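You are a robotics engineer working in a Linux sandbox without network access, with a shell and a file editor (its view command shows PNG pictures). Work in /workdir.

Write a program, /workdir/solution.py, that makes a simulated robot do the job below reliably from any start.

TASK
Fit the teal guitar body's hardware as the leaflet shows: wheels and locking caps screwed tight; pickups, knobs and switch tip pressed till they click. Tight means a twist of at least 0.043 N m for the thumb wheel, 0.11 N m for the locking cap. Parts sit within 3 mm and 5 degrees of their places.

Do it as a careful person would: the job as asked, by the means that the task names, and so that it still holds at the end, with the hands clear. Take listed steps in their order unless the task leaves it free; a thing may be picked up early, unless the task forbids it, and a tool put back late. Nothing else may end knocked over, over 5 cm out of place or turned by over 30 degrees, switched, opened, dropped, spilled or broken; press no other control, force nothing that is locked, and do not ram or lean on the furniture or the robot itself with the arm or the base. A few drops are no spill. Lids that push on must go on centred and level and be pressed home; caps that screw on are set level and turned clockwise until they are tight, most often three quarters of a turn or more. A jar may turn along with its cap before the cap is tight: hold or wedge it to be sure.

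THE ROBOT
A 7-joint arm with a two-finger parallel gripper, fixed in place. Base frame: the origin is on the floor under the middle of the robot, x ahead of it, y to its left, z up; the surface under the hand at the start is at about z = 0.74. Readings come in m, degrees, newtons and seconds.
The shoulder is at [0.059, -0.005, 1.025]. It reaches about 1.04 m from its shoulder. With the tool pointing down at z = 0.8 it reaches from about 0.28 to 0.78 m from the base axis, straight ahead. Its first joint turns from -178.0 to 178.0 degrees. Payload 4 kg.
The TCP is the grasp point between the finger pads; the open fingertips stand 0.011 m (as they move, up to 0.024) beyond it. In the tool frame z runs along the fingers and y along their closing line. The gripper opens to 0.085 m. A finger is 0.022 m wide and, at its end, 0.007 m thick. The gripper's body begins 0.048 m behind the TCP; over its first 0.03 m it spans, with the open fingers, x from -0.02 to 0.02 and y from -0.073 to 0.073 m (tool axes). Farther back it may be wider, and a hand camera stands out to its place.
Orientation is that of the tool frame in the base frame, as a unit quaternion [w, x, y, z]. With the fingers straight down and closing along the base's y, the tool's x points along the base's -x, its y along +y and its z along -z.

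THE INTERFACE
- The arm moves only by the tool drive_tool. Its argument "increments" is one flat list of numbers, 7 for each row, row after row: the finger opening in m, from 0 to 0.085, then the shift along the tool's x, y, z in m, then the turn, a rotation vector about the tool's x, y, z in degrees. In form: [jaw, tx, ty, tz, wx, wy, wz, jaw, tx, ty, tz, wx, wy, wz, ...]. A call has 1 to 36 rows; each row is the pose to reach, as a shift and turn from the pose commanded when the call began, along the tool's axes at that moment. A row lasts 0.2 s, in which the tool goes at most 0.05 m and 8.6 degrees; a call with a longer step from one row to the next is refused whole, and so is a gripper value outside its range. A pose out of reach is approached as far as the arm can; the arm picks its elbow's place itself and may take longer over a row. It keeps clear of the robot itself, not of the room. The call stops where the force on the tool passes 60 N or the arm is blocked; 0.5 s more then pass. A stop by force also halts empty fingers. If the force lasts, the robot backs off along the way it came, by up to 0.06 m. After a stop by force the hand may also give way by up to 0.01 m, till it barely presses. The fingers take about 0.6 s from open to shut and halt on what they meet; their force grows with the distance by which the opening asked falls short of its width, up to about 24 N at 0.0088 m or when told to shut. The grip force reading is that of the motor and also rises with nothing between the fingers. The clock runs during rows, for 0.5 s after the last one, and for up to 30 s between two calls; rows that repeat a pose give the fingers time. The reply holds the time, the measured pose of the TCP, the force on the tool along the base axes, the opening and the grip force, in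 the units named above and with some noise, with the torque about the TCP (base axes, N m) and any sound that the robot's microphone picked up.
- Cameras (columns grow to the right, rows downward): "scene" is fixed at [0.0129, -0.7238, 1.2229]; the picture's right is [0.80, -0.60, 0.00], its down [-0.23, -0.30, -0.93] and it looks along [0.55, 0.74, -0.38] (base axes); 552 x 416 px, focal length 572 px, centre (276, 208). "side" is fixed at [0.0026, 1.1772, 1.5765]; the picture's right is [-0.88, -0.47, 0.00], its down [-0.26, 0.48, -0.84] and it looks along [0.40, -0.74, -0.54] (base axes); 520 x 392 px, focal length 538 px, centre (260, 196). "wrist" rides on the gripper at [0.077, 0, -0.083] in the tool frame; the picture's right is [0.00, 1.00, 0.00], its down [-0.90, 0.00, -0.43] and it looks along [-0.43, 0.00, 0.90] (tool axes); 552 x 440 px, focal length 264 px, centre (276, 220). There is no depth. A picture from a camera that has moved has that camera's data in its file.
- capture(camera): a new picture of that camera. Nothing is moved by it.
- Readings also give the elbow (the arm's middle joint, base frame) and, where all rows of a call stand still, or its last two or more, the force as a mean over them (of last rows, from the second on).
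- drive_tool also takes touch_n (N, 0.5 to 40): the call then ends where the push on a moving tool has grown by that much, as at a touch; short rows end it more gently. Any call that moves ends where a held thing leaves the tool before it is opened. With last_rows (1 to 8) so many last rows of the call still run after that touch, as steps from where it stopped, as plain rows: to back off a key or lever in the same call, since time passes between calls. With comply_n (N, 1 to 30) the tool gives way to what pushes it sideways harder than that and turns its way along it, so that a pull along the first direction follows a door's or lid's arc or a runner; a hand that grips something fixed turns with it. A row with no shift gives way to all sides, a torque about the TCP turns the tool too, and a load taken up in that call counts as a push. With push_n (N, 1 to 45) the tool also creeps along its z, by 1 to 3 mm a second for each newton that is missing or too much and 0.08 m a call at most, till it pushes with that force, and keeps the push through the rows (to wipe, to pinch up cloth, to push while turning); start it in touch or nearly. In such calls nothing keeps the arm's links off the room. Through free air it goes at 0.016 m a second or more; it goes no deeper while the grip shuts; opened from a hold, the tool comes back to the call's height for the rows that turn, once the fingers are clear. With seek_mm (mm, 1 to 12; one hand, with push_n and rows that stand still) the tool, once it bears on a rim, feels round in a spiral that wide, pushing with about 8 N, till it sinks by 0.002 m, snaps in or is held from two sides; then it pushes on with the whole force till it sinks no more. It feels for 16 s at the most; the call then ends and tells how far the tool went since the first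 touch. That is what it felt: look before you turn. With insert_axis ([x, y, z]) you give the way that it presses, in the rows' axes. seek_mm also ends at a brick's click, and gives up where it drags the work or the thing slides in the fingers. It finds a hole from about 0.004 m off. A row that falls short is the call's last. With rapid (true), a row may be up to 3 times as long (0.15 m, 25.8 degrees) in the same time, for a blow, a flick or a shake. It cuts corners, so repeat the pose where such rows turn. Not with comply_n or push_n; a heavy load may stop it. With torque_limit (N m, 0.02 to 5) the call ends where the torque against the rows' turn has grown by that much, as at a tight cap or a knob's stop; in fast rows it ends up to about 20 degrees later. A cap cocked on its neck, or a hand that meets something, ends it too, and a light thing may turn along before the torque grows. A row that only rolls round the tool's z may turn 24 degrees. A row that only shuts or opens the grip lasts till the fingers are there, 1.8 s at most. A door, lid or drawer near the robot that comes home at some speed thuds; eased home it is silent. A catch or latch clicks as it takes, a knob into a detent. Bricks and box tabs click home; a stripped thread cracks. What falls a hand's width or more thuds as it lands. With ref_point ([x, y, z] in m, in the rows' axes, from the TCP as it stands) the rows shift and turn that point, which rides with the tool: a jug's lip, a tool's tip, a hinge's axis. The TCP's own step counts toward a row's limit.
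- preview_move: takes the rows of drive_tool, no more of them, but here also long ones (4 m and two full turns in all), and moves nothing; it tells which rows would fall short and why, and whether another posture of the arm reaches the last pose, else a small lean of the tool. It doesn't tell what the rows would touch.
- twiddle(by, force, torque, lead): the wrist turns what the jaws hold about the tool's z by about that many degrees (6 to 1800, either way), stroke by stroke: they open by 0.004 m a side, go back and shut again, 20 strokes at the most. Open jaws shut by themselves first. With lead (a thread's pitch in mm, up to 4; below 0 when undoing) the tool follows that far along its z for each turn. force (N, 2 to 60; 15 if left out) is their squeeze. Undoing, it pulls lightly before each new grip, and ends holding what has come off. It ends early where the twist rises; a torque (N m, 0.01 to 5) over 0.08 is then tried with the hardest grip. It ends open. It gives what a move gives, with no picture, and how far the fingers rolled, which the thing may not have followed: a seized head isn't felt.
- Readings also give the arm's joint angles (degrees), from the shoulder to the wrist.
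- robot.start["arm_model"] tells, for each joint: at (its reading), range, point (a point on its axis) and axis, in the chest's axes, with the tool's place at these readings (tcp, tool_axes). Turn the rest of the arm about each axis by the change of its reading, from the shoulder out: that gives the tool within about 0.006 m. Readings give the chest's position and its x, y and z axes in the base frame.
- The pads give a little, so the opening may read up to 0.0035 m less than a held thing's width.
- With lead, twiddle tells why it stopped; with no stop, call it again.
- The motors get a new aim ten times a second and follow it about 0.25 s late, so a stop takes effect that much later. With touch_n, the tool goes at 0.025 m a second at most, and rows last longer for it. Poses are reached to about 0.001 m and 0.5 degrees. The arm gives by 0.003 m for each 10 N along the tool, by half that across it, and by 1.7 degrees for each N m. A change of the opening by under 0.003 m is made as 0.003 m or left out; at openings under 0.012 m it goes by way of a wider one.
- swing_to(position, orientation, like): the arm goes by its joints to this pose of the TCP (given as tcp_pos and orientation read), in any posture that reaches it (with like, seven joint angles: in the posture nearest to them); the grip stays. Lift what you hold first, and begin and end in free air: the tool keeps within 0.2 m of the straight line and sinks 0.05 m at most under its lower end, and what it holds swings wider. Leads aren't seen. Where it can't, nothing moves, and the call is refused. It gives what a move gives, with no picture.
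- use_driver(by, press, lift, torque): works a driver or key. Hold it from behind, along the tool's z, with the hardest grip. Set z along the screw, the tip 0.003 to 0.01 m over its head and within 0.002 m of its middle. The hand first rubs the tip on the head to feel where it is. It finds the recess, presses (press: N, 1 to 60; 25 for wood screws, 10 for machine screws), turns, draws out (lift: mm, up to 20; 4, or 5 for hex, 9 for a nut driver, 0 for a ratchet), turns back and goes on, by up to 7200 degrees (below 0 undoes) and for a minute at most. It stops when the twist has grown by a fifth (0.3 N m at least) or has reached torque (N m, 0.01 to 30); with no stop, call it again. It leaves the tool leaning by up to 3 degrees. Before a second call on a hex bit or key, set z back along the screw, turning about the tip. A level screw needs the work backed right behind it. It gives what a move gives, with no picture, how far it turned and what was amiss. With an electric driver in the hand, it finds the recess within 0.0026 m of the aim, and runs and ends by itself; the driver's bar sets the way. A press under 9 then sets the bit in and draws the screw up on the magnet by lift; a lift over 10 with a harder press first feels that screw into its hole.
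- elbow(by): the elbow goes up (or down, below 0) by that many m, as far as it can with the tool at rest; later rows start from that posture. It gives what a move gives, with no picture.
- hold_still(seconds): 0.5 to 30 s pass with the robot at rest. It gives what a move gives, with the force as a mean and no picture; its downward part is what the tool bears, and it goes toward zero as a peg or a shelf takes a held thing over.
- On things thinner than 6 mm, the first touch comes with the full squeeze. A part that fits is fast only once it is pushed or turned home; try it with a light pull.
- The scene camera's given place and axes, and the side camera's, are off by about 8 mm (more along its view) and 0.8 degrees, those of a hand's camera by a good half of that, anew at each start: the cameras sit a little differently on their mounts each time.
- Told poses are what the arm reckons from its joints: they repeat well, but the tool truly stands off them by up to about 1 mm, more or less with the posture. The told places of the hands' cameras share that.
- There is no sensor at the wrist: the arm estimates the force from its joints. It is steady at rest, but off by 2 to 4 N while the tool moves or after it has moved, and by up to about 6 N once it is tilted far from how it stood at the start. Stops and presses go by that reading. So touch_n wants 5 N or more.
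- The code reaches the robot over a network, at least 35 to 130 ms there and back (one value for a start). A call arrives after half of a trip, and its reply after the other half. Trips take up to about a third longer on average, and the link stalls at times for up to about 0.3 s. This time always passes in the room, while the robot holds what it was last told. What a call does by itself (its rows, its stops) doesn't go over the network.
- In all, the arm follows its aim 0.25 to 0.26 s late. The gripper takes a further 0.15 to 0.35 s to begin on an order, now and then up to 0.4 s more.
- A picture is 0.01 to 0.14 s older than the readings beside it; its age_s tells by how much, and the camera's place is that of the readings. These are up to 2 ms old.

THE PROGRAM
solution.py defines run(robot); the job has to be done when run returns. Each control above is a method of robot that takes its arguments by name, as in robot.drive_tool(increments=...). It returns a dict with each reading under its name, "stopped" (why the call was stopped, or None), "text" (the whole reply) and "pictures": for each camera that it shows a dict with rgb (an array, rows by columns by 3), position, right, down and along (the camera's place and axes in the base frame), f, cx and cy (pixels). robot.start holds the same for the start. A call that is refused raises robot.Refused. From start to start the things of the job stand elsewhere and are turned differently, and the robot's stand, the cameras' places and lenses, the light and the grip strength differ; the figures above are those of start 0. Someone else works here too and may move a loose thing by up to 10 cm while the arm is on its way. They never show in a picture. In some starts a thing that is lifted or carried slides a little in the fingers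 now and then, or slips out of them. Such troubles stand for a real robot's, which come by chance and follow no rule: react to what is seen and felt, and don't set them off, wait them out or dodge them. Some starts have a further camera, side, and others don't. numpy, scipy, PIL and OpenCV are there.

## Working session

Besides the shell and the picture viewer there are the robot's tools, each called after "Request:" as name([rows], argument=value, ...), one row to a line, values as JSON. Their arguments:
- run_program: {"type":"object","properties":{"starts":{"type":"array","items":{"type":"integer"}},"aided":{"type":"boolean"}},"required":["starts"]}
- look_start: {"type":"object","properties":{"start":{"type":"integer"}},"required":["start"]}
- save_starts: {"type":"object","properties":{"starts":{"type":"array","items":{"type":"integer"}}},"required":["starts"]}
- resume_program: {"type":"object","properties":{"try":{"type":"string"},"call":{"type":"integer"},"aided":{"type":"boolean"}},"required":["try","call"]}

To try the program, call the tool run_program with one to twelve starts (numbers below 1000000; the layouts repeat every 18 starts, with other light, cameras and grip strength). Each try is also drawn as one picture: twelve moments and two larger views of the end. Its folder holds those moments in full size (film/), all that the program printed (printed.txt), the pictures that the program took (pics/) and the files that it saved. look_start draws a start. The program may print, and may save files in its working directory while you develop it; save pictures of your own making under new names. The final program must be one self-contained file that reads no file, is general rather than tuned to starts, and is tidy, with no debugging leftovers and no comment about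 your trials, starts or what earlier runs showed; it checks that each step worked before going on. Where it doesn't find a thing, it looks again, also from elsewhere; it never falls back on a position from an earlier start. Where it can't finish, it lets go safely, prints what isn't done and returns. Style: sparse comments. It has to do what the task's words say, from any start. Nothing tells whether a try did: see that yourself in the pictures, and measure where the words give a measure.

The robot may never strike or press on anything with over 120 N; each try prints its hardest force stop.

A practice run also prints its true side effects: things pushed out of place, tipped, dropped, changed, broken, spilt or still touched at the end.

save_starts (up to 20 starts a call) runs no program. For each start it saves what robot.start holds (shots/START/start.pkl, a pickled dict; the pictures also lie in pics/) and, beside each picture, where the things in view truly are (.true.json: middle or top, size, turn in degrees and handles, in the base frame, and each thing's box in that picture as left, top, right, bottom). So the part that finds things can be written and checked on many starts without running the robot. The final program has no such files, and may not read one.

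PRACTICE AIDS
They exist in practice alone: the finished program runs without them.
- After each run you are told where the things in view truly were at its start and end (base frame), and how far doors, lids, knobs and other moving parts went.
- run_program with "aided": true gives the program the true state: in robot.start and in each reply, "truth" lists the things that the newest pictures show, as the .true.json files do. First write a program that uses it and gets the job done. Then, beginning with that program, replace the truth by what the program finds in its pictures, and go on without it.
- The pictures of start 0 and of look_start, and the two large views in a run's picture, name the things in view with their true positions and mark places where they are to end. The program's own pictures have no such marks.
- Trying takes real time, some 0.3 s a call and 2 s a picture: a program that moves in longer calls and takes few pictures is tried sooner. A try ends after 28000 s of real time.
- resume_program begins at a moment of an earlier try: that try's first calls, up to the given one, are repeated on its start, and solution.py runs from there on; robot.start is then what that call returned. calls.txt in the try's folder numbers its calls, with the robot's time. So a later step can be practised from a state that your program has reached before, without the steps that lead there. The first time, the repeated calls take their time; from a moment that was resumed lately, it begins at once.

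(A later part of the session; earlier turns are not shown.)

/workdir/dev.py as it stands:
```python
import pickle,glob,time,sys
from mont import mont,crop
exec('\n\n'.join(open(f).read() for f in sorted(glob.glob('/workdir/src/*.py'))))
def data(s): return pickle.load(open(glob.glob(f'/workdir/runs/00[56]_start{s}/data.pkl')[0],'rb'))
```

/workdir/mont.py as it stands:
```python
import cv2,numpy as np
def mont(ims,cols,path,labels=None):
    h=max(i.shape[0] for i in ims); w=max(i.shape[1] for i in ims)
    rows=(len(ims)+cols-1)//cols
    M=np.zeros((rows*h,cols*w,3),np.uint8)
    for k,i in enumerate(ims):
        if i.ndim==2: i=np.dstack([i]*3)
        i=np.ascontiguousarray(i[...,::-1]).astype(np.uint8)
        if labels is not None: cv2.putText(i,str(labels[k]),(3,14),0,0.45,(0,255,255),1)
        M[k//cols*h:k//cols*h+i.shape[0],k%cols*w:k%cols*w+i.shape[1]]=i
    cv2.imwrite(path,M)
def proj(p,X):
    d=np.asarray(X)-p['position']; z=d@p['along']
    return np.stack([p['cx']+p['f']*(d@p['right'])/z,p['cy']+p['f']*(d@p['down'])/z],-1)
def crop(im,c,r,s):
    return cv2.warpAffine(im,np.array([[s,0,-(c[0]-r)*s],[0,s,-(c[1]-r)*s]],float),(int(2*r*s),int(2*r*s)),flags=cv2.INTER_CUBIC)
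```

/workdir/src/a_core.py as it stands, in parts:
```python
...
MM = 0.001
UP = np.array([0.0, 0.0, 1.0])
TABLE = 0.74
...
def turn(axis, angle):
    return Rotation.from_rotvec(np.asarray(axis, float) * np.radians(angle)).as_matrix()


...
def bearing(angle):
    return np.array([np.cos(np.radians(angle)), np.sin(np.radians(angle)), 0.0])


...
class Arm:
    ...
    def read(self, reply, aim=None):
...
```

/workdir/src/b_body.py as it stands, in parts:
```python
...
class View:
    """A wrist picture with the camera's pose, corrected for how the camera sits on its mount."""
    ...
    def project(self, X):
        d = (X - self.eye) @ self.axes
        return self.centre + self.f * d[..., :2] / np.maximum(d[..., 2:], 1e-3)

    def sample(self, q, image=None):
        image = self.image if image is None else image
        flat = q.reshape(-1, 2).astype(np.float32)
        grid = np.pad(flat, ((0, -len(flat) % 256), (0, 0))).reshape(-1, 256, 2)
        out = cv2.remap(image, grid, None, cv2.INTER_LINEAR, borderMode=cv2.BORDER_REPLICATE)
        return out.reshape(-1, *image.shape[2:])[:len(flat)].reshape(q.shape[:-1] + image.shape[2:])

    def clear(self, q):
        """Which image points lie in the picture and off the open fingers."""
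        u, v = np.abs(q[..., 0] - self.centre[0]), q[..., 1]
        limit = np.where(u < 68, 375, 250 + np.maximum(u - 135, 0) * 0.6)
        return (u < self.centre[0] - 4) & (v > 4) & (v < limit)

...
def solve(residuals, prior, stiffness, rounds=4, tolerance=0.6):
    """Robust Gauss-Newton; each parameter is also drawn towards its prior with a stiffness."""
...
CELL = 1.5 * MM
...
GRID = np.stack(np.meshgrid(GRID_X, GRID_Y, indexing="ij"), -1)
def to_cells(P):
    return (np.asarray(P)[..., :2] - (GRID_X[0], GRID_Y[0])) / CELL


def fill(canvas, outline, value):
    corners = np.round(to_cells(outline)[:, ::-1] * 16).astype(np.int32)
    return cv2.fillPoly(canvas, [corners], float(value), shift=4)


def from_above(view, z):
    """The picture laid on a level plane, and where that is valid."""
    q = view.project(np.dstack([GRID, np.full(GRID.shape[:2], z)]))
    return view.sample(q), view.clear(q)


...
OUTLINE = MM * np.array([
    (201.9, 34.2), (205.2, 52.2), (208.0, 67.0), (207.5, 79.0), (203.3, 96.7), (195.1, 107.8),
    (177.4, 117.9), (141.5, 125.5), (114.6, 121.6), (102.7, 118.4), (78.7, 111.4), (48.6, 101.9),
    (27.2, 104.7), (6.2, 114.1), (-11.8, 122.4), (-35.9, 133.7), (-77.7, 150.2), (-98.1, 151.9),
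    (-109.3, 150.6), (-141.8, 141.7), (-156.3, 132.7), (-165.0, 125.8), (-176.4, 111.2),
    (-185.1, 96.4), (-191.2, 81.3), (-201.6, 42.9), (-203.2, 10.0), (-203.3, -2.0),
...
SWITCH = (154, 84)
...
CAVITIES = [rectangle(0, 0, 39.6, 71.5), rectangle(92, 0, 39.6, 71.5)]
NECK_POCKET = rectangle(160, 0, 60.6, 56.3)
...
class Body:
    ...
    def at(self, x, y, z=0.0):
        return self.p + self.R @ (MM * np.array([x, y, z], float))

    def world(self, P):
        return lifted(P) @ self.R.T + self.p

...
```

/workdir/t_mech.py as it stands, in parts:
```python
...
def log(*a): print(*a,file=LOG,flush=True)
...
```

View /workdir/v/a.png

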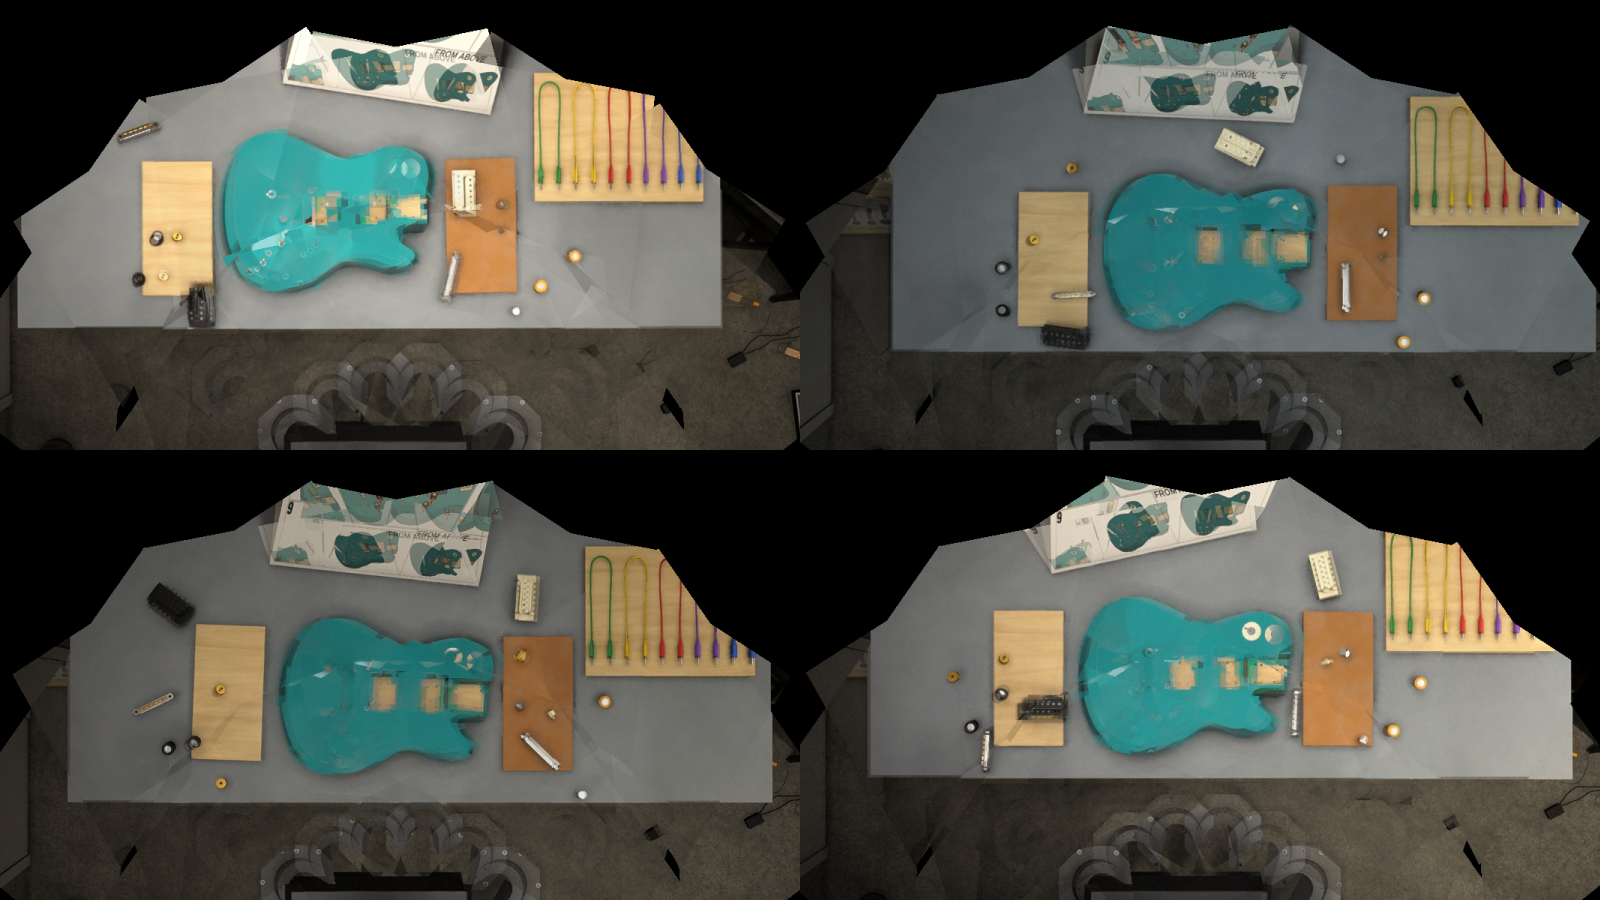

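```bash
cd /workdir && cat > src/c_table.py <<'EOF'
# ---------------------------------------------------------------- the table

BOARD = 9 * MM
# What stands up from the body: x, y, radius and height in mm.
STANDING = [(-48, 37, 5, 20), (-48, -37, 5, 20), (-96, 41, 8, 24), (-96, -41, 8, 24),
            (-38, -90, 6, 11), (-70, -130, 6, 11), (-100, -87, 6, 11), (-134, -121, 6, 11),
            (*SWITCH, 7, 18)]


def disc(radius):
    size = 2 * int(round(radius / CELL)) + 1
    return cv2.getStructuringElement(cv2.MORPH_ELLIPSE, (size, size))


def grown(mask, radius):
    return cv2.dilate(mask.astype(np.uint8), disc(radius)) > 0


def opened(mask, radius):
    return grown(~grown(~mask, radius), radius)


def circle(radius, n=24):
    return radius * np.array([bearing(a)[:2] for a in np.arange(n) * 360 / n])


def read_map(grid, P):
    i = np.clip(np.round(to_cells(P)).astype(int), 0, np.array(grid.shape) - 1)
    return grid[i[..., 0], i[..., 1]]


def median_of(layers):
    """The median over layers in which NaN marks what was not seen."""
    layers = np.sort(layers, axis=0)
    n = np.isfinite(layers).sum(0, keepdims=True)
    middle = np.take_along_axis(layers, (n - 1) // 2, 0) + np.take_along_axis(layers, n // 2, 0)
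    return np.nan_to_num(middle[0] / 2)


class Table:
    """A map of the bare table, the boards and the leaflet."""

    def __init__(self, views, body):
        layers = [from_above(view, TABLE + BOARD) for view in views]
        rgb = median_of([np.where(valid[..., None], image, np.nan) for image, valid in layers])
        rgb = cv2.blur(rgb, (3, 3)) + 1
        on_body = fill(np.zeros(rgb.shape[:2], np.uint8), body.world(OUTLINE), 1) > 0
        around = grown(on_body, 0.08) & ~grown(on_body, 0.03) & (GRID[..., 0] > body.p[0] - 0.1)
        self.white = np.median(rgb[around & (rgb[..., 0] < 1.25 * rgb[..., 2])], axis=0)
        rgb /= self.white
        light, warmth = rgb.mean(-1), np.log(rgb[..., 0] / rgb[..., 2])
        labels, _ = ndimage.label(opened((np.abs(warmth) < 0.1) & (light > 0.62) & (light < 1.3), 0.006))
        self.bare = np.isin(labels, labels[around]) & (labels > 0)
        self.top = fill(np.zeros(light.shape, np.uint8),
                        cv2.convexHull(GRID[self.bare].astype(np.float32))[:, 0], 1) > 0
        self.ground = np.full(light.shape, TABLE, np.float32)
        self.clutter = np.zeros(light.shape, np.uint8)
        self.add_boards((warmth > 0.3) & (rgb[..., 0] > 0.9) & ~grown(on_body, 0.005))
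        self.add_leaflet((np.abs(warmth) < 0.25) & (light > 1.2))

    def add_boards(self, wood):
        wood = ndimage.binary_fill_holes(opened(wood, 0.003))
        labels, found = ndimage.label(opened(wood, 0.02))
        for k in range(1, found + 1):
            cells = GRID[labels == k].astype(np.float32)
            if len(cells) * CELL ** 2 < 0.012:
                continue
            box = cv2.minAreaRect(cells)
            if min(box[1]) > 0.17:
                fill(self.ground, cv2.boxPoints(box), TABLE + 2 * BOARD)
                fill(self.clutter, cv2.boxPoints((box[0], np.add(box[1], 0.03), box[2])), 1)
                continue
            fill(self.ground, cv2.boxPoints(box), TABLE + BOARD)
            for corner in cv2.boxPoints(box):
                fill(self.clutter, corner + circle(0.018), 1)

    def add_leaflet(self, paper):
        """The leaflet leans back from a line that has bare table before it and paper behind."""
        foot = (np.roll(paper, -4, 0) & np.roll(self.bare, 8, 0)).astype(np.float32)
        best = (0.0, None, None)
        for angle in range(-40, 41, 2):
            line = np.zeros((281, 281), np.float32)
            end = np.round(140 * bearing(angle + 90)[1::-1]).astype(int)
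            cv2.line(line, tuple(140 - end), tuple(140 + end), 1.0, 5)
            score = cv2.filter2D(foot, -1, line / line.sum(), borderType=cv2.BORDER_CONSTANT)
            best = max(best, (score.max(), GRID.reshape(-1, 2)[score.argmax()], angle), key=lambda b: b[0])
        if best[0] > 0.3:
            depth, across, _ = np.moveaxis((GRID - best[1]) @ turn(UP, best[2])[:2], -1, 0)
            under = (np.abs(across) < 0.22) & (depth > -0.005) & (depth < 0.22)
            self.ground[under] = TABLE + np.clip(2 * depth[under] + 0.025, 0, 0.275)
            self.top &= ~grown(under, 0.006)
        self.leaflet = best

    def heights(self, body):
        """The height of everything but the hardware."""
        heights = fill(self.ground.copy(), body.world(OUTLINE), body.p[2])
        for cavity in (*CAVITIES, NECK_POCKET):
            fill(heights, body.world(cavity), body.p[2] - 0.018)
        for x, y, radius, height in STANDING:
            fill(heights, body.at(x, y)[:2] + circle(radius * MM), body.p[2] + height * MM)
        return heights

    def blobs(self, views, body):
        """Places where something stands out from its surroundings, the likeliest first."""
        on_body = fill(np.zeros(self.top.shape, np.uint8), body.world(OUTLINE), 1) > 0
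        found = []
        for z, area in ((TABLE + 0.011, self.top & ~on_body), (body.p[2] + 0.005, on_body)):
            layers = []
            for view in views:
                plain = cv2.medianBlur(view.image.astype(np.uint8), 31).astype(np.float32)
                odd = np.abs(np.log((view.image + 20) / (plain + 20))).max(-1)
                q = view.project(np.dstack([GRID, np.full(area.shape, z)]))
                layers.append(np.where(view.clear(q), view.sample(q, np.minimum(odd, 0.4)), np.nan))
            odd = median_of([cv2.GaussianBlur(layer, (9, 9), 2.2) for layer in layers]) * area
            for i, j in np.argwhere((odd > 0.05) & (odd == cv2.dilate(odd, disc(0.015)))):
                doubt = 0.2 if self.clutter[i, j] or on_body[i, j] else 1
                found.append((odd[i, j] * doubt, np.r_[GRID[i, j], z]))
        return [p for _, p in sorted(found, key=lambda blob: -blob[0])]
EOF
cat > t2.py <<'EOF'
from dev import *
NAMES=('thumb wheel','locking cap','saddle bridge','stop tailpiece','guitar pickup','volume knob','tone knob','switch tip')
def load(s):
    d=data(s); m,p,R=pickle.load(open(f'shots/{s}/cal.pkl','rb'))
    return d,[View(q,m) for q in d['survey']],Body(p,R)
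if __name__=='__main__':
    ims=[]
    for s in range(18):
        d,vs,body=load(s); t0=time.time(); T=Table(vs,body); t1=time.time(); B=np.array(T.blobs(vs,body)); t2=time.time()
        out=[]
        for t in d['truth']:
            if t['name'] in NAMES:
                dist=norm(B[:,:2]-t['centre'][:2],axis=1); big=max(t['size'])>.05
                k=np.where(dist<(.05 if big else .015))[0]
                out.append((k[0] if len(k) else 999,t['name']))
            if 'leaflet' in t['name']: L=t
        out.sort(); lf=T.leaflet
        print(s,len(out),len(B),out[-3:],T.white.round(),round(lf[0],2),((lf[1]-(np.array(L['centre'][:2])-.096*bearing(L['yaw']+90)[:2]))*1e3).round(),lf[2]-L['yaw']-90,round(t1-t0,1),round(t2-t1,1))
        H=T.heights(body); im=np.dstack([np.clip((H-TABLE)*4000,0,255),T.top*60+T.bare*40,T.clutter*120]).astype(np.uint8)
        for k,b in enumerate(B): cv2.circle(im,tuple(to_cells(b)[::-1].astype(int)),6,(255,255,255) if k<=out[-1][0] else (0,255,255),-1)
        ims.append(cv2.resize(im[::-1,::-1],None,fx=.37,fy=.37,interpolation=cv2.INTER_AREA))
    mont(ims,4,'v/a.png',range(18))
EOF
python3 t2.py
```

```text
0 13 220 [(np.int64(13), 'switch tip'), (np.int64(16), 'saddle bridge'), (np.int64(34), 'thumb wheel')] [165. 163. 157.] 0.87 [-3. -3.] 1.0 1.7 1.3
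1 13 208 [(np.int64(22), 'switch tip'), (999, 'locking cap'), (999, 'volume knob')] [94. 95. 94.] 0.77 [-3. -3.] -1.0 1.6 1.2
2 13 191 [(np.int64(17), 'switch tip'), (np.int64(19), 'guitar pickup'), (np.int64(89), 'locking cap')] [143. 147. 148.] 0.61 [ -31. -108.] 0.0 1.6 1.3
3 13 275 [(np.int64(22), 'guitar pickup'), (999, 'guitar pickup'), (999, 'locking cap')] [117. 119. 117.] 0.93 [-347. -513.] 16.0 1.6 1.3
4 13 222 [(np.int64(25), 'switch tip'), (np.int64(29), 'tone knob'), (np.int64(42), 'locking cap')] [102. 109. 110.] 0.86 [-1. -1.] 0.0 1.6 1.3
5 13 241 [(np.int64(19), 'saddle bridge'), (np.int64(42), 'guitar pickup'), (np.int64(126), 'tone knob')] [119. 119. 115.] 0.72 [-1.  1.] -1.0 1.6 1.3
6 13 247 [(np.int64(13), 'switch tip'), (np.int64(14), 'thumb wheel'), (np.int64(16), 'guitar pickup')] [109. 113. 110.] 0.75 [-3. -3.] 1.0 1.7 1.3
7 13 254 [(np.int64(29), 'locking cap'), (np.int64(30), 'saddle bridge'), (np.int64(34), 'guitar pickup')] [114. 119. 118.] 0.76 [-1.  1.] -1.0 1.6 1.3
8 13 233 [(np.int64(15), 'saddle bridge'), (np.int64(17), 'volume knob'), (np.int64(22), 'guitar pickup')] [106. 106. 103.] 0.86 [-3. -3.] 0.0 1.6 1.2
9 13 231 [(999, 'locking cap'), (999, 'stop tailpiece'), (999, 'switch tip')] [112. 118. 118.] 0.84 [-403. -154.] -4.0 1.8 1.5
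10 13 191 [(np.int64(14), 'saddle bridge'), (np.int64(20), 'tone knob'), (np.int64(23), 'locking cap')] [110. 114. 113.] 0.86 [-0.  3.] 0.0 1.7 1.3
11 13 251 [(np.int64(15), 'saddle bridge'), (np.int64(17), 'switch tip'), (np.int64(20), 'guitar pickup')] [129. 133. 127.] 0.76 [-2. -3.] 1.0 1.8 1.3
12 13 202 [(np.int64(16), 'locking cap'), (np.int64(17), 'switch tip'), (np.int64(19), 'guitar pickup')] [158. 154. 144.] 0.87 [-2.  4.] 1.0 1.6 1.4
13 13 202 [(np.int64(10), 'guitar pickup'), (np.int64(11), 'switch tip'), (np.int64(12), 'stop tailpiece')] [140. 140. 136.] 0.84 [-2. -0.] 0.0 1.6 1.3
14 13 228 [(np.int64(16), 'volume knob'), (np.int64(25), 'saddle bridge'), (np.int64(28), 'guitar pickup')] [113. 118. 115.] 0.84 [-1. -3.] 1.0 1.6 1.3
15 13 239 [(np.int64(19), 'guitar pickup'), (np.int64(24), 'thumb wheel'), (np.int64(118), 'volume knob')] [123. 121. 112.] 0.76 [-2. -4.] 0.0 1.6 1.2
16 13 219 [(np.int64(14), 'guitar pickup'), (np.int64(18), 'guitar pickup'), (np.int64(42), 'locking cap')] [104. 109. 111.] 0.84 [-2. -5.] 1.0 1.5 1.2
17 13 212 [(np.int64(13), 'guitar pickup'), (np.int64(18), 'switch tip'), (np.int64(20), 'guitar pickup')] [128. 127. 123.] 0.78 [-4.  7.] 0.0 1.6 1.3
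```

View /workdir/v/a.png

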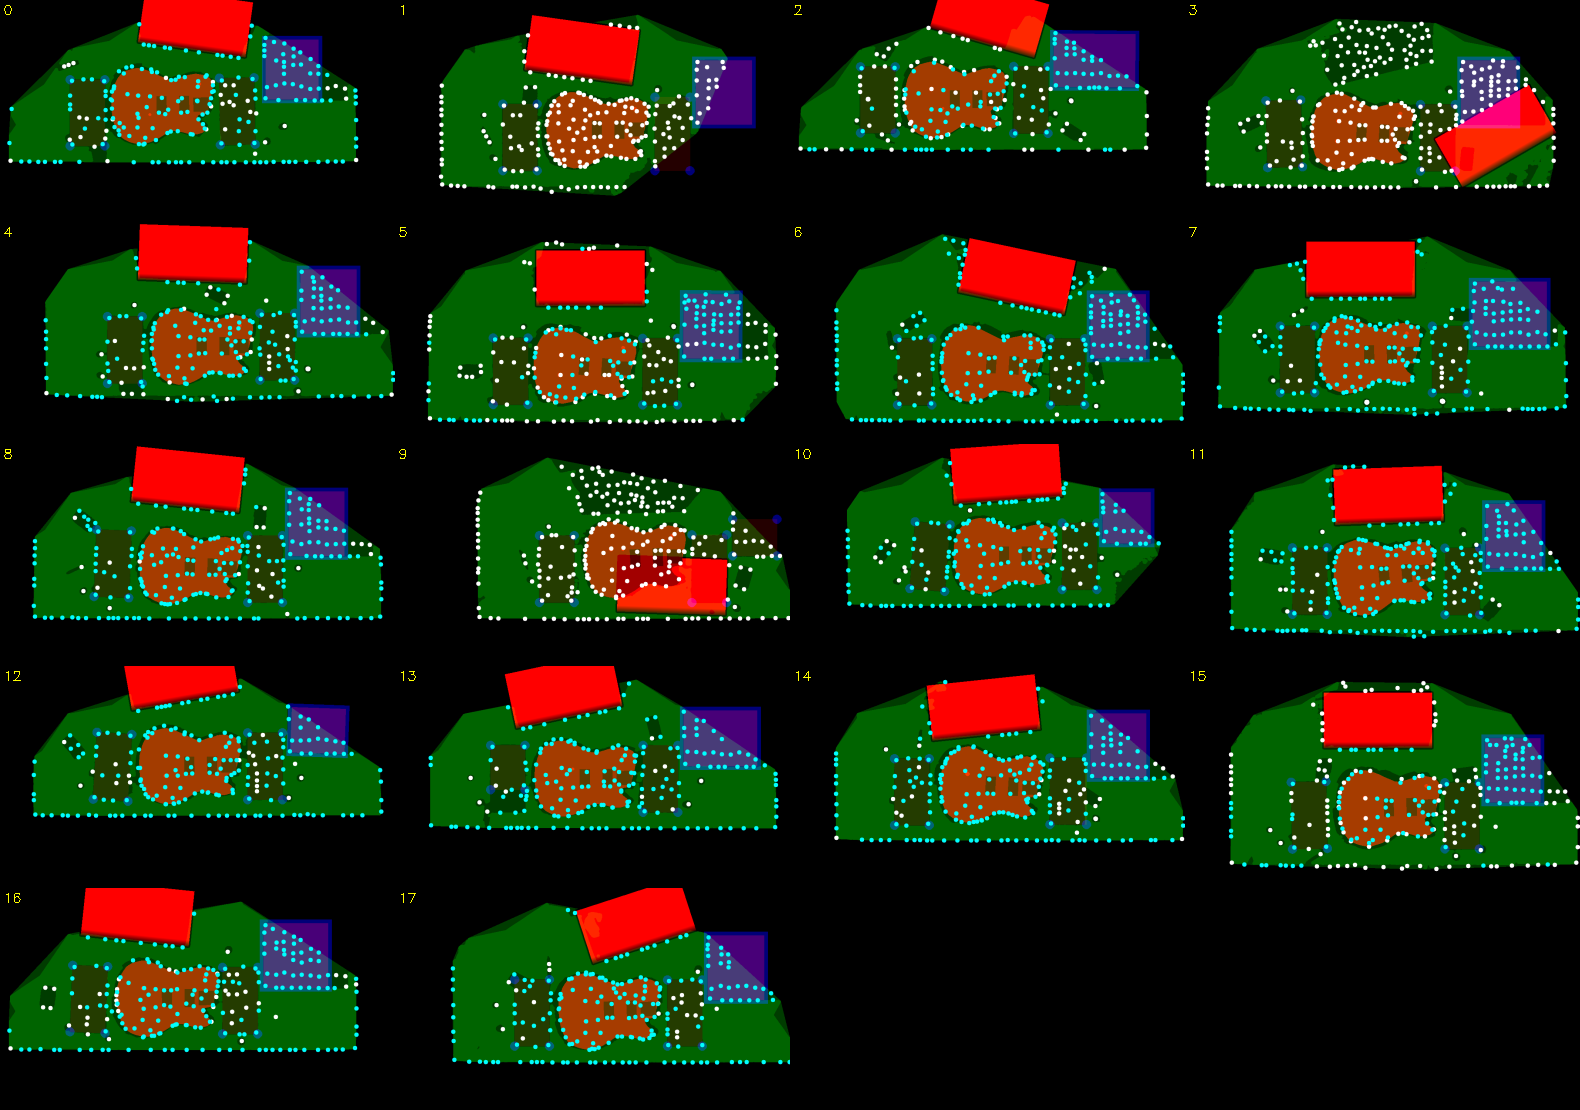

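```bash
cd /workdir && cat > t3.py <<'EOF'
from t2 import *
ims=[]
for s in (1,3,9,2):
    d,vs,body=load(s)
    layers = [from_above(view, TABLE + BOARD) for view in vs]
    m = median_of([np.where(valid[..., None], image, np.nan) for image, valid in layers])
    ims.append(cv2.resize(m[::-1,::-1].astype(np.uint8),None,fx=.75,fy=.75,interpolation=cv2.INTER_AREA))
mont(ims,2,'v/a.png')
EOF
python3 t3.py
```

```text
(no output)
```

View /workdir/v/a.png

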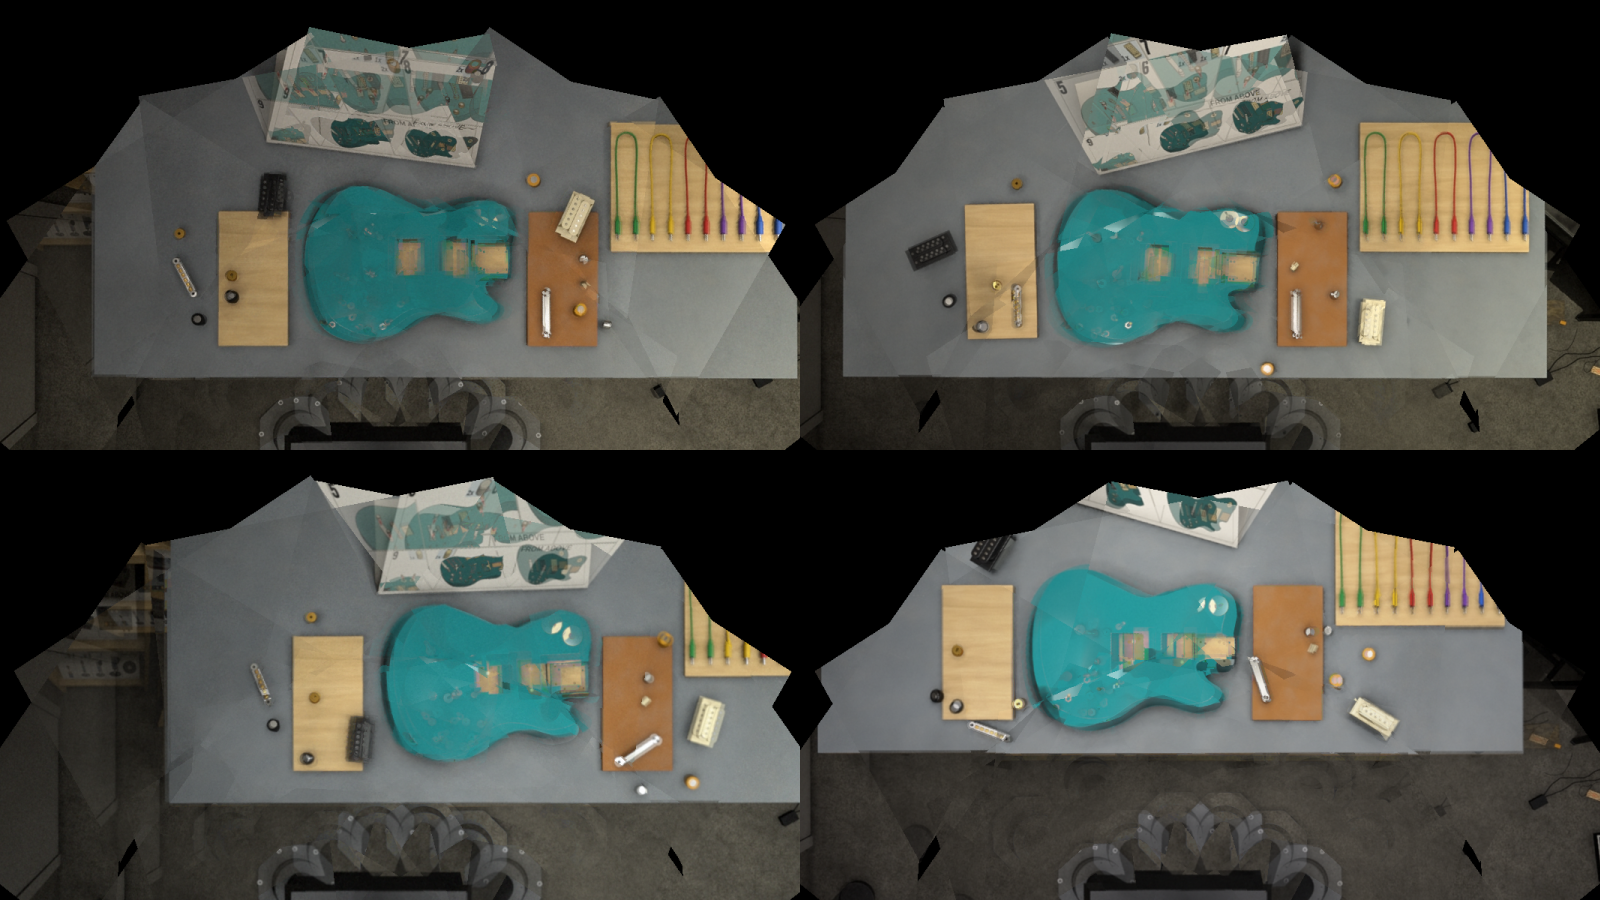

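```bash
cd /workdir && python3 - <<'EOF'
s=open('src/c_table.py').read()
a=s.index('class Table:')
s=s[:a]+'''def mosaic(views):
    """The log colours of the table from above, with the pictures' exposures evened out."""
    layers = [from_above(view, TABLE + BOARD) for view in views]
    layers = np.array([np.where(valid[..., None], np.log(image + 2), np.nan) for image, valid in layers])
    for _ in range(6):
        few = layers[:, ::8, ::8]
        layers -= np.nanmedian(few - median_of(few), axis=(1, 2), keepdims=True)
    return cv2.blur(median_of(layers), (3, 3))


def stroke(angle, length, thickness=1):
    half = int(length / 2 / CELL)
    end = np.round(half * bearing(angle)[1::-1]).astype(int)
    return cv2.line(np.zeros((2 * half + 1,) * 2, np.uint8), tuple(half - end), tuple(half + end), 1, thickness)


class Table:
    """A map of the bare table, the boards and the leaflet, and of what stands out from them."""

    def __init__(self, views, body):
        colour = mosaic(views)
        on_body = fill(np.zeros(colour.shape[:2], np.uint8), body.world(OUTLINE), 1) > 0
        colour -= self.lighting(colour, on_body)
        light, warmth = colour.mean(-1), colour[..., 0] - colour[..., 2]
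        labels, _ = ndimage.label(opened((np.abs(warmth) < 0.1) & (np.abs(light) < 0.2), 0.006))
        self.bare = np.isin(labels, labels[grown(on_body, 0.08)]) & (labels > 0)
        hull = cv2.convexHull(GRID[self.bare].astype(np.float32))[:, 0]
        self.top = grown(fill(np.zeros(light.shape, np.uint8), hull, 1), 0.004)
        self.ground = np.full(light.shape, TABLE, np.float32)
        self.clutter = (grown(on_body, 0.012) & grown(~on_body, 0.008) | grown(~self.top, 0.008)).astype(np.uint8)
        self.add_boards((warmth > 0.3) & (colour[..., 0] > -0.1) & ~grown(on_body, 0.005))
        self.add_leaflet(light, GRID[..., 0] > body.p[0] + 0.1)
        for x, y, radius, _ in STANDING:
            fill(self.clutter, body.at(x, y)[:2] + circle((radius + 9) * MM), 1)
        for cavity in (*CAVITIES, NECK_POCKET):
            self.clutter |= grown(fill(np.zeros_like(self.clutter), body.world(cavity), 1), 0.008)
        self.level = np.where(on_body, body.p[2] + 0.005, TABLE + 0.011)
        self.odd = self.oddness(views) * self.top

    @staticmethod
    def lighting(colour, on_body):
        """The bare table's colour as a smooth surface, grown outwards from around the body."""
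        x, y = np.moveaxis(GRID - GRID[on_body].mean(0), -1, 0)
        terms = np.stack([x ** 0, x, y, x * x, x * y, y * y], -1).astype(np.float32)
        distance = cv2.distanceTransform((~on_body).astype(np.uint8), cv2.DIST_L2, 3) * CELL
        plain = (distance > 0.03) & (np.abs(colour[..., 0] - colour[..., 2]) < 0.2) & (colour[..., 1] > 1)
        smooth = np.median(colour[plain & (distance < 0.07) & (x > -0.1)], axis=0)
        for reach in (0.1, 0.15, 0.2, 0.3, 0.4, 0.6):
            use = plain & (distance < reach) & (np.abs(colour - smooth).max(-1) < 0.13)
            A = terms[use][::7]
            smooth = terms @ np.linalg.solve(A.T @ A + np.diag([0, 1, 1, 1, 1, 1]), A.T @ colour[use][::7])
        return smooth

    def add_boards(self, wood):
        closed = ~opened(~wood, 0.0045)
        labels, found = ndimage.label(opened(ndimage.binary_fill_holes(closed), 0.02))
        for k in range(1, found + 1):
            cells = GRID[labels == k].astype(np.float32)
            if len(cells) * CELL ** 2 < 0.012:
                continue
            box = cv2.minAreaRect(cells)
            if 0.12 < min(box[1]) < 0.16 and 0.25 < max(box[1]) < 0.29:
                fill(self.ground, cv2.boxPoints(box), TABLE + BOARD)
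                for corner in cv2.boxPoints(box):
                    fill(self.clutter, corner + circle(0.015), 1)
            else:
                other = grown(labels == k, 0.006)
                self.ground[other] = TABLE + BOARD
                self.clutter[grown(other, 0.012)] = 1

    def add_leaflet(self, light, beyond):
        """The leaflet leans back from a line that has bare table before it and paper behind."""
        foot = (np.roll(light, -4, 0) > np.roll(light, 7, 0) + 0.13) & np.roll(self.bare, 9, 0) & beyond
        foot = (foot & (np.roll(self.ground, -9, 0) <= TABLE + MM)).astype(np.float32)
        scores = {angle: cv2.filter2D(foot, -1, stroke(angle + 90, 0.42, 3).astype(np.float32),
                                      borderType=cv2.BORDER_CONSTANT) for angle in range(-40, 41, 2)}
        angle = max(scores, key=lambda a: scores[a].max())
        middle = GRID[scores[angle] > 0.97 * scores[angle].max()].mean(0)
        self.leaflet = (scores[angle].max() / stroke(angle + 90, 0.42, 3).sum(), middle, angle)
        depth, across, _ = np.moveaxis((GRID - middle) @ turn(UP, angle)[:2], -1, 0)
        under = (np.abs(across) < 0.22) & (depth > -0.002) & (depth < 0.25)
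        self.ground[under] = TABLE + np.clip(2 * depth[under] + 0.02, 0, 0.275)
        self.top &= ~((np.abs(across) < 0.225 + 0.4 * depth) & (depth > -0.008))

    def oddness(self, views):
        layers = []
        for view in views:
            plain = cv2.medianBlur(view.image.astype(np.uint8), 31).astype(np.float32)
            odd = np.minimum(np.abs(np.log((view.image + 20) / (plain + 20))).max(-1), 0.4)
            q = view.project(np.dstack([GRID, self.level]))
            layers.append(cv2.GaussianBlur(np.where(view.clear(q), view.sample(q, odd), np.nan), (9, 9), 2.2))
        odd = median_of(layers)
        lines = [cv2.morphologyEx(odd, cv2.MORPH_OPEN, stroke(angle + lean, 0.125))
                 for angle in (0, 90) for lean in range(-8, 9, 2)]
        return odd - 0.7 * np.max(lines, axis=0)

    def heights(self, body):
        """The height of everything but the hardware."""
        heights = fill(self.ground.copy(), body.world(OUTLINE), body.p[2])
        for cavity in (*CAVITIES, NECK_POCKET):
            fill(heights, body.world(cavity), body.p[2] - 0.018)
        for x, y, radius, height in STANDING:
            fill(heights, body.at(x, y)[:2] + circle(radius * MM), body.p[2] + height * MM)
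        return heights

    def blobs(self):
        """Places where a part may lie, the likeliest first."""
        peaks = (self.odd > 0.04) & (self.odd == cv2.dilate(self.odd, disc(0.015)))
        worth = (self.odd * np.where(self.clutter, 0.25, 1))[peaks]
        return np.dstack([GRID, self.level])[peaks][np.argsort(-worth)]
'''
open('src/c_table.py','w').write(s)
s=open('t2.py').read()
s=s.replace('T.blobs(vs,body)','T.blobs()').replace('T.white.round(),','').replace('(k[0] if','(int(k[0]) if')
open('t2.py','w').write(s)
EOF
python3 t2.py
```

```text
0 13 186 [(13, 'tone knob'), (14, 'guitar pickup'), (21, 'thumb wheel')] 0.98 [-3. -1.] 1.0 3.0 0.0
1 13 193 [(49, 'locking cap'), (53, 'stop tailpiece'), (56, 'switch tip')] 0.92 [-3. -1.] 1.0 2.8 0.0
2 13 167 [(12, 'switch tip'), (14, 'locking cap'), (17, 'locking cap')] 0.74 [-16. -49.] 0.0 2.9 0.0
3 13 194 [(14, 'locking cap'), (17, 'guitar pickup'), (19, 'stop tailpiece')] 0.94 [-4. -1.] 0.0 3.0 0.0
4 13 182 [(15, 'stop tailpiece'), (20, 'guitar pickup'), (22, 'locking cap')] 0.96 [-2. -0.] 0.0 2.9 0.0
5 13 185 [(13, 'locking cap'), (16, 'guitar pickup'), (19, 'guitar pickup')] 0.93 [-3. -2.] -1.0 2.8 0.0
6 13 209 [(13, 'guitar pickup'), (17, 'stop tailpiece'), (18, 'tone knob')] 0.91 [-4. -2.] 1.0 2.9 0.0
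7 13 189 [(12, 'saddle bridge'), (16, 'stop tailpiece'), (58, 'guitar pickup')] 0.92 [-3.  0.] -1.0 2.8 0.0
8 13 184 [(13, 'guitar pickup'), (14, 'volume knob'), (17, 'guitar pickup')] 0.98 [-3. -1.] 0.0 2.8 0.0
9 13 140 [(13, 'volume knob'), (14, 'guitar pickup'), (17, 'guitar pickup')] 0.82 [-4. -2.] 0.0 2.7 0.0
10 13 165 [(15, 'locking cap'), (17, 'guitar pickup'), (23, 'locking cap')] 0.98 [-1. -1.] 0.0 2.8 0.0
11 13 205 [(14, 'volume knob'), (16, 'guitar pickup'), (20, 'stop tailpiece')] 0.92 [-3. -5.] 1.0 2.8 0.0
12 13 169 [(16, 'volume knob'), (17, 'stop tailpiece'), (21, 'saddle bridge')] 0.97 [-3.  2.] 1.0 2.8 0.0
13 13 177 [(19, 'stop tailpiece'), (33, 'thumb wheel'), (36, 'tone knob')] 0.97 [-3. -3.] 0.0 2.8 0.0
14 13 186 [(13, 'saddle bridge'), (14, 'stop tailpiece'), (18, 'guitar pickup')] 0.95 [-3. -3.] 1.0 2.8 0.0
15 13 179 [(19, 'thumb wheel'), (20, 'stop tailpiece'), (44, 'volume knob')] 0.94 [-5.  0.] 0.0 2.8 0.0
16 13 189 [(17, 'stop tailpiece'), (19, 'guitar pickup'), (24, 'locking cap')] 0.95 [-2. -5.] 1.0 2.8 0.0
17 13 172 [(14, 'guitar pickup'), (15, 'guitar pickup'), (18, 'saddle bridge')] 0.89 [-7. 13.] 0.0 2.8 0.0
```

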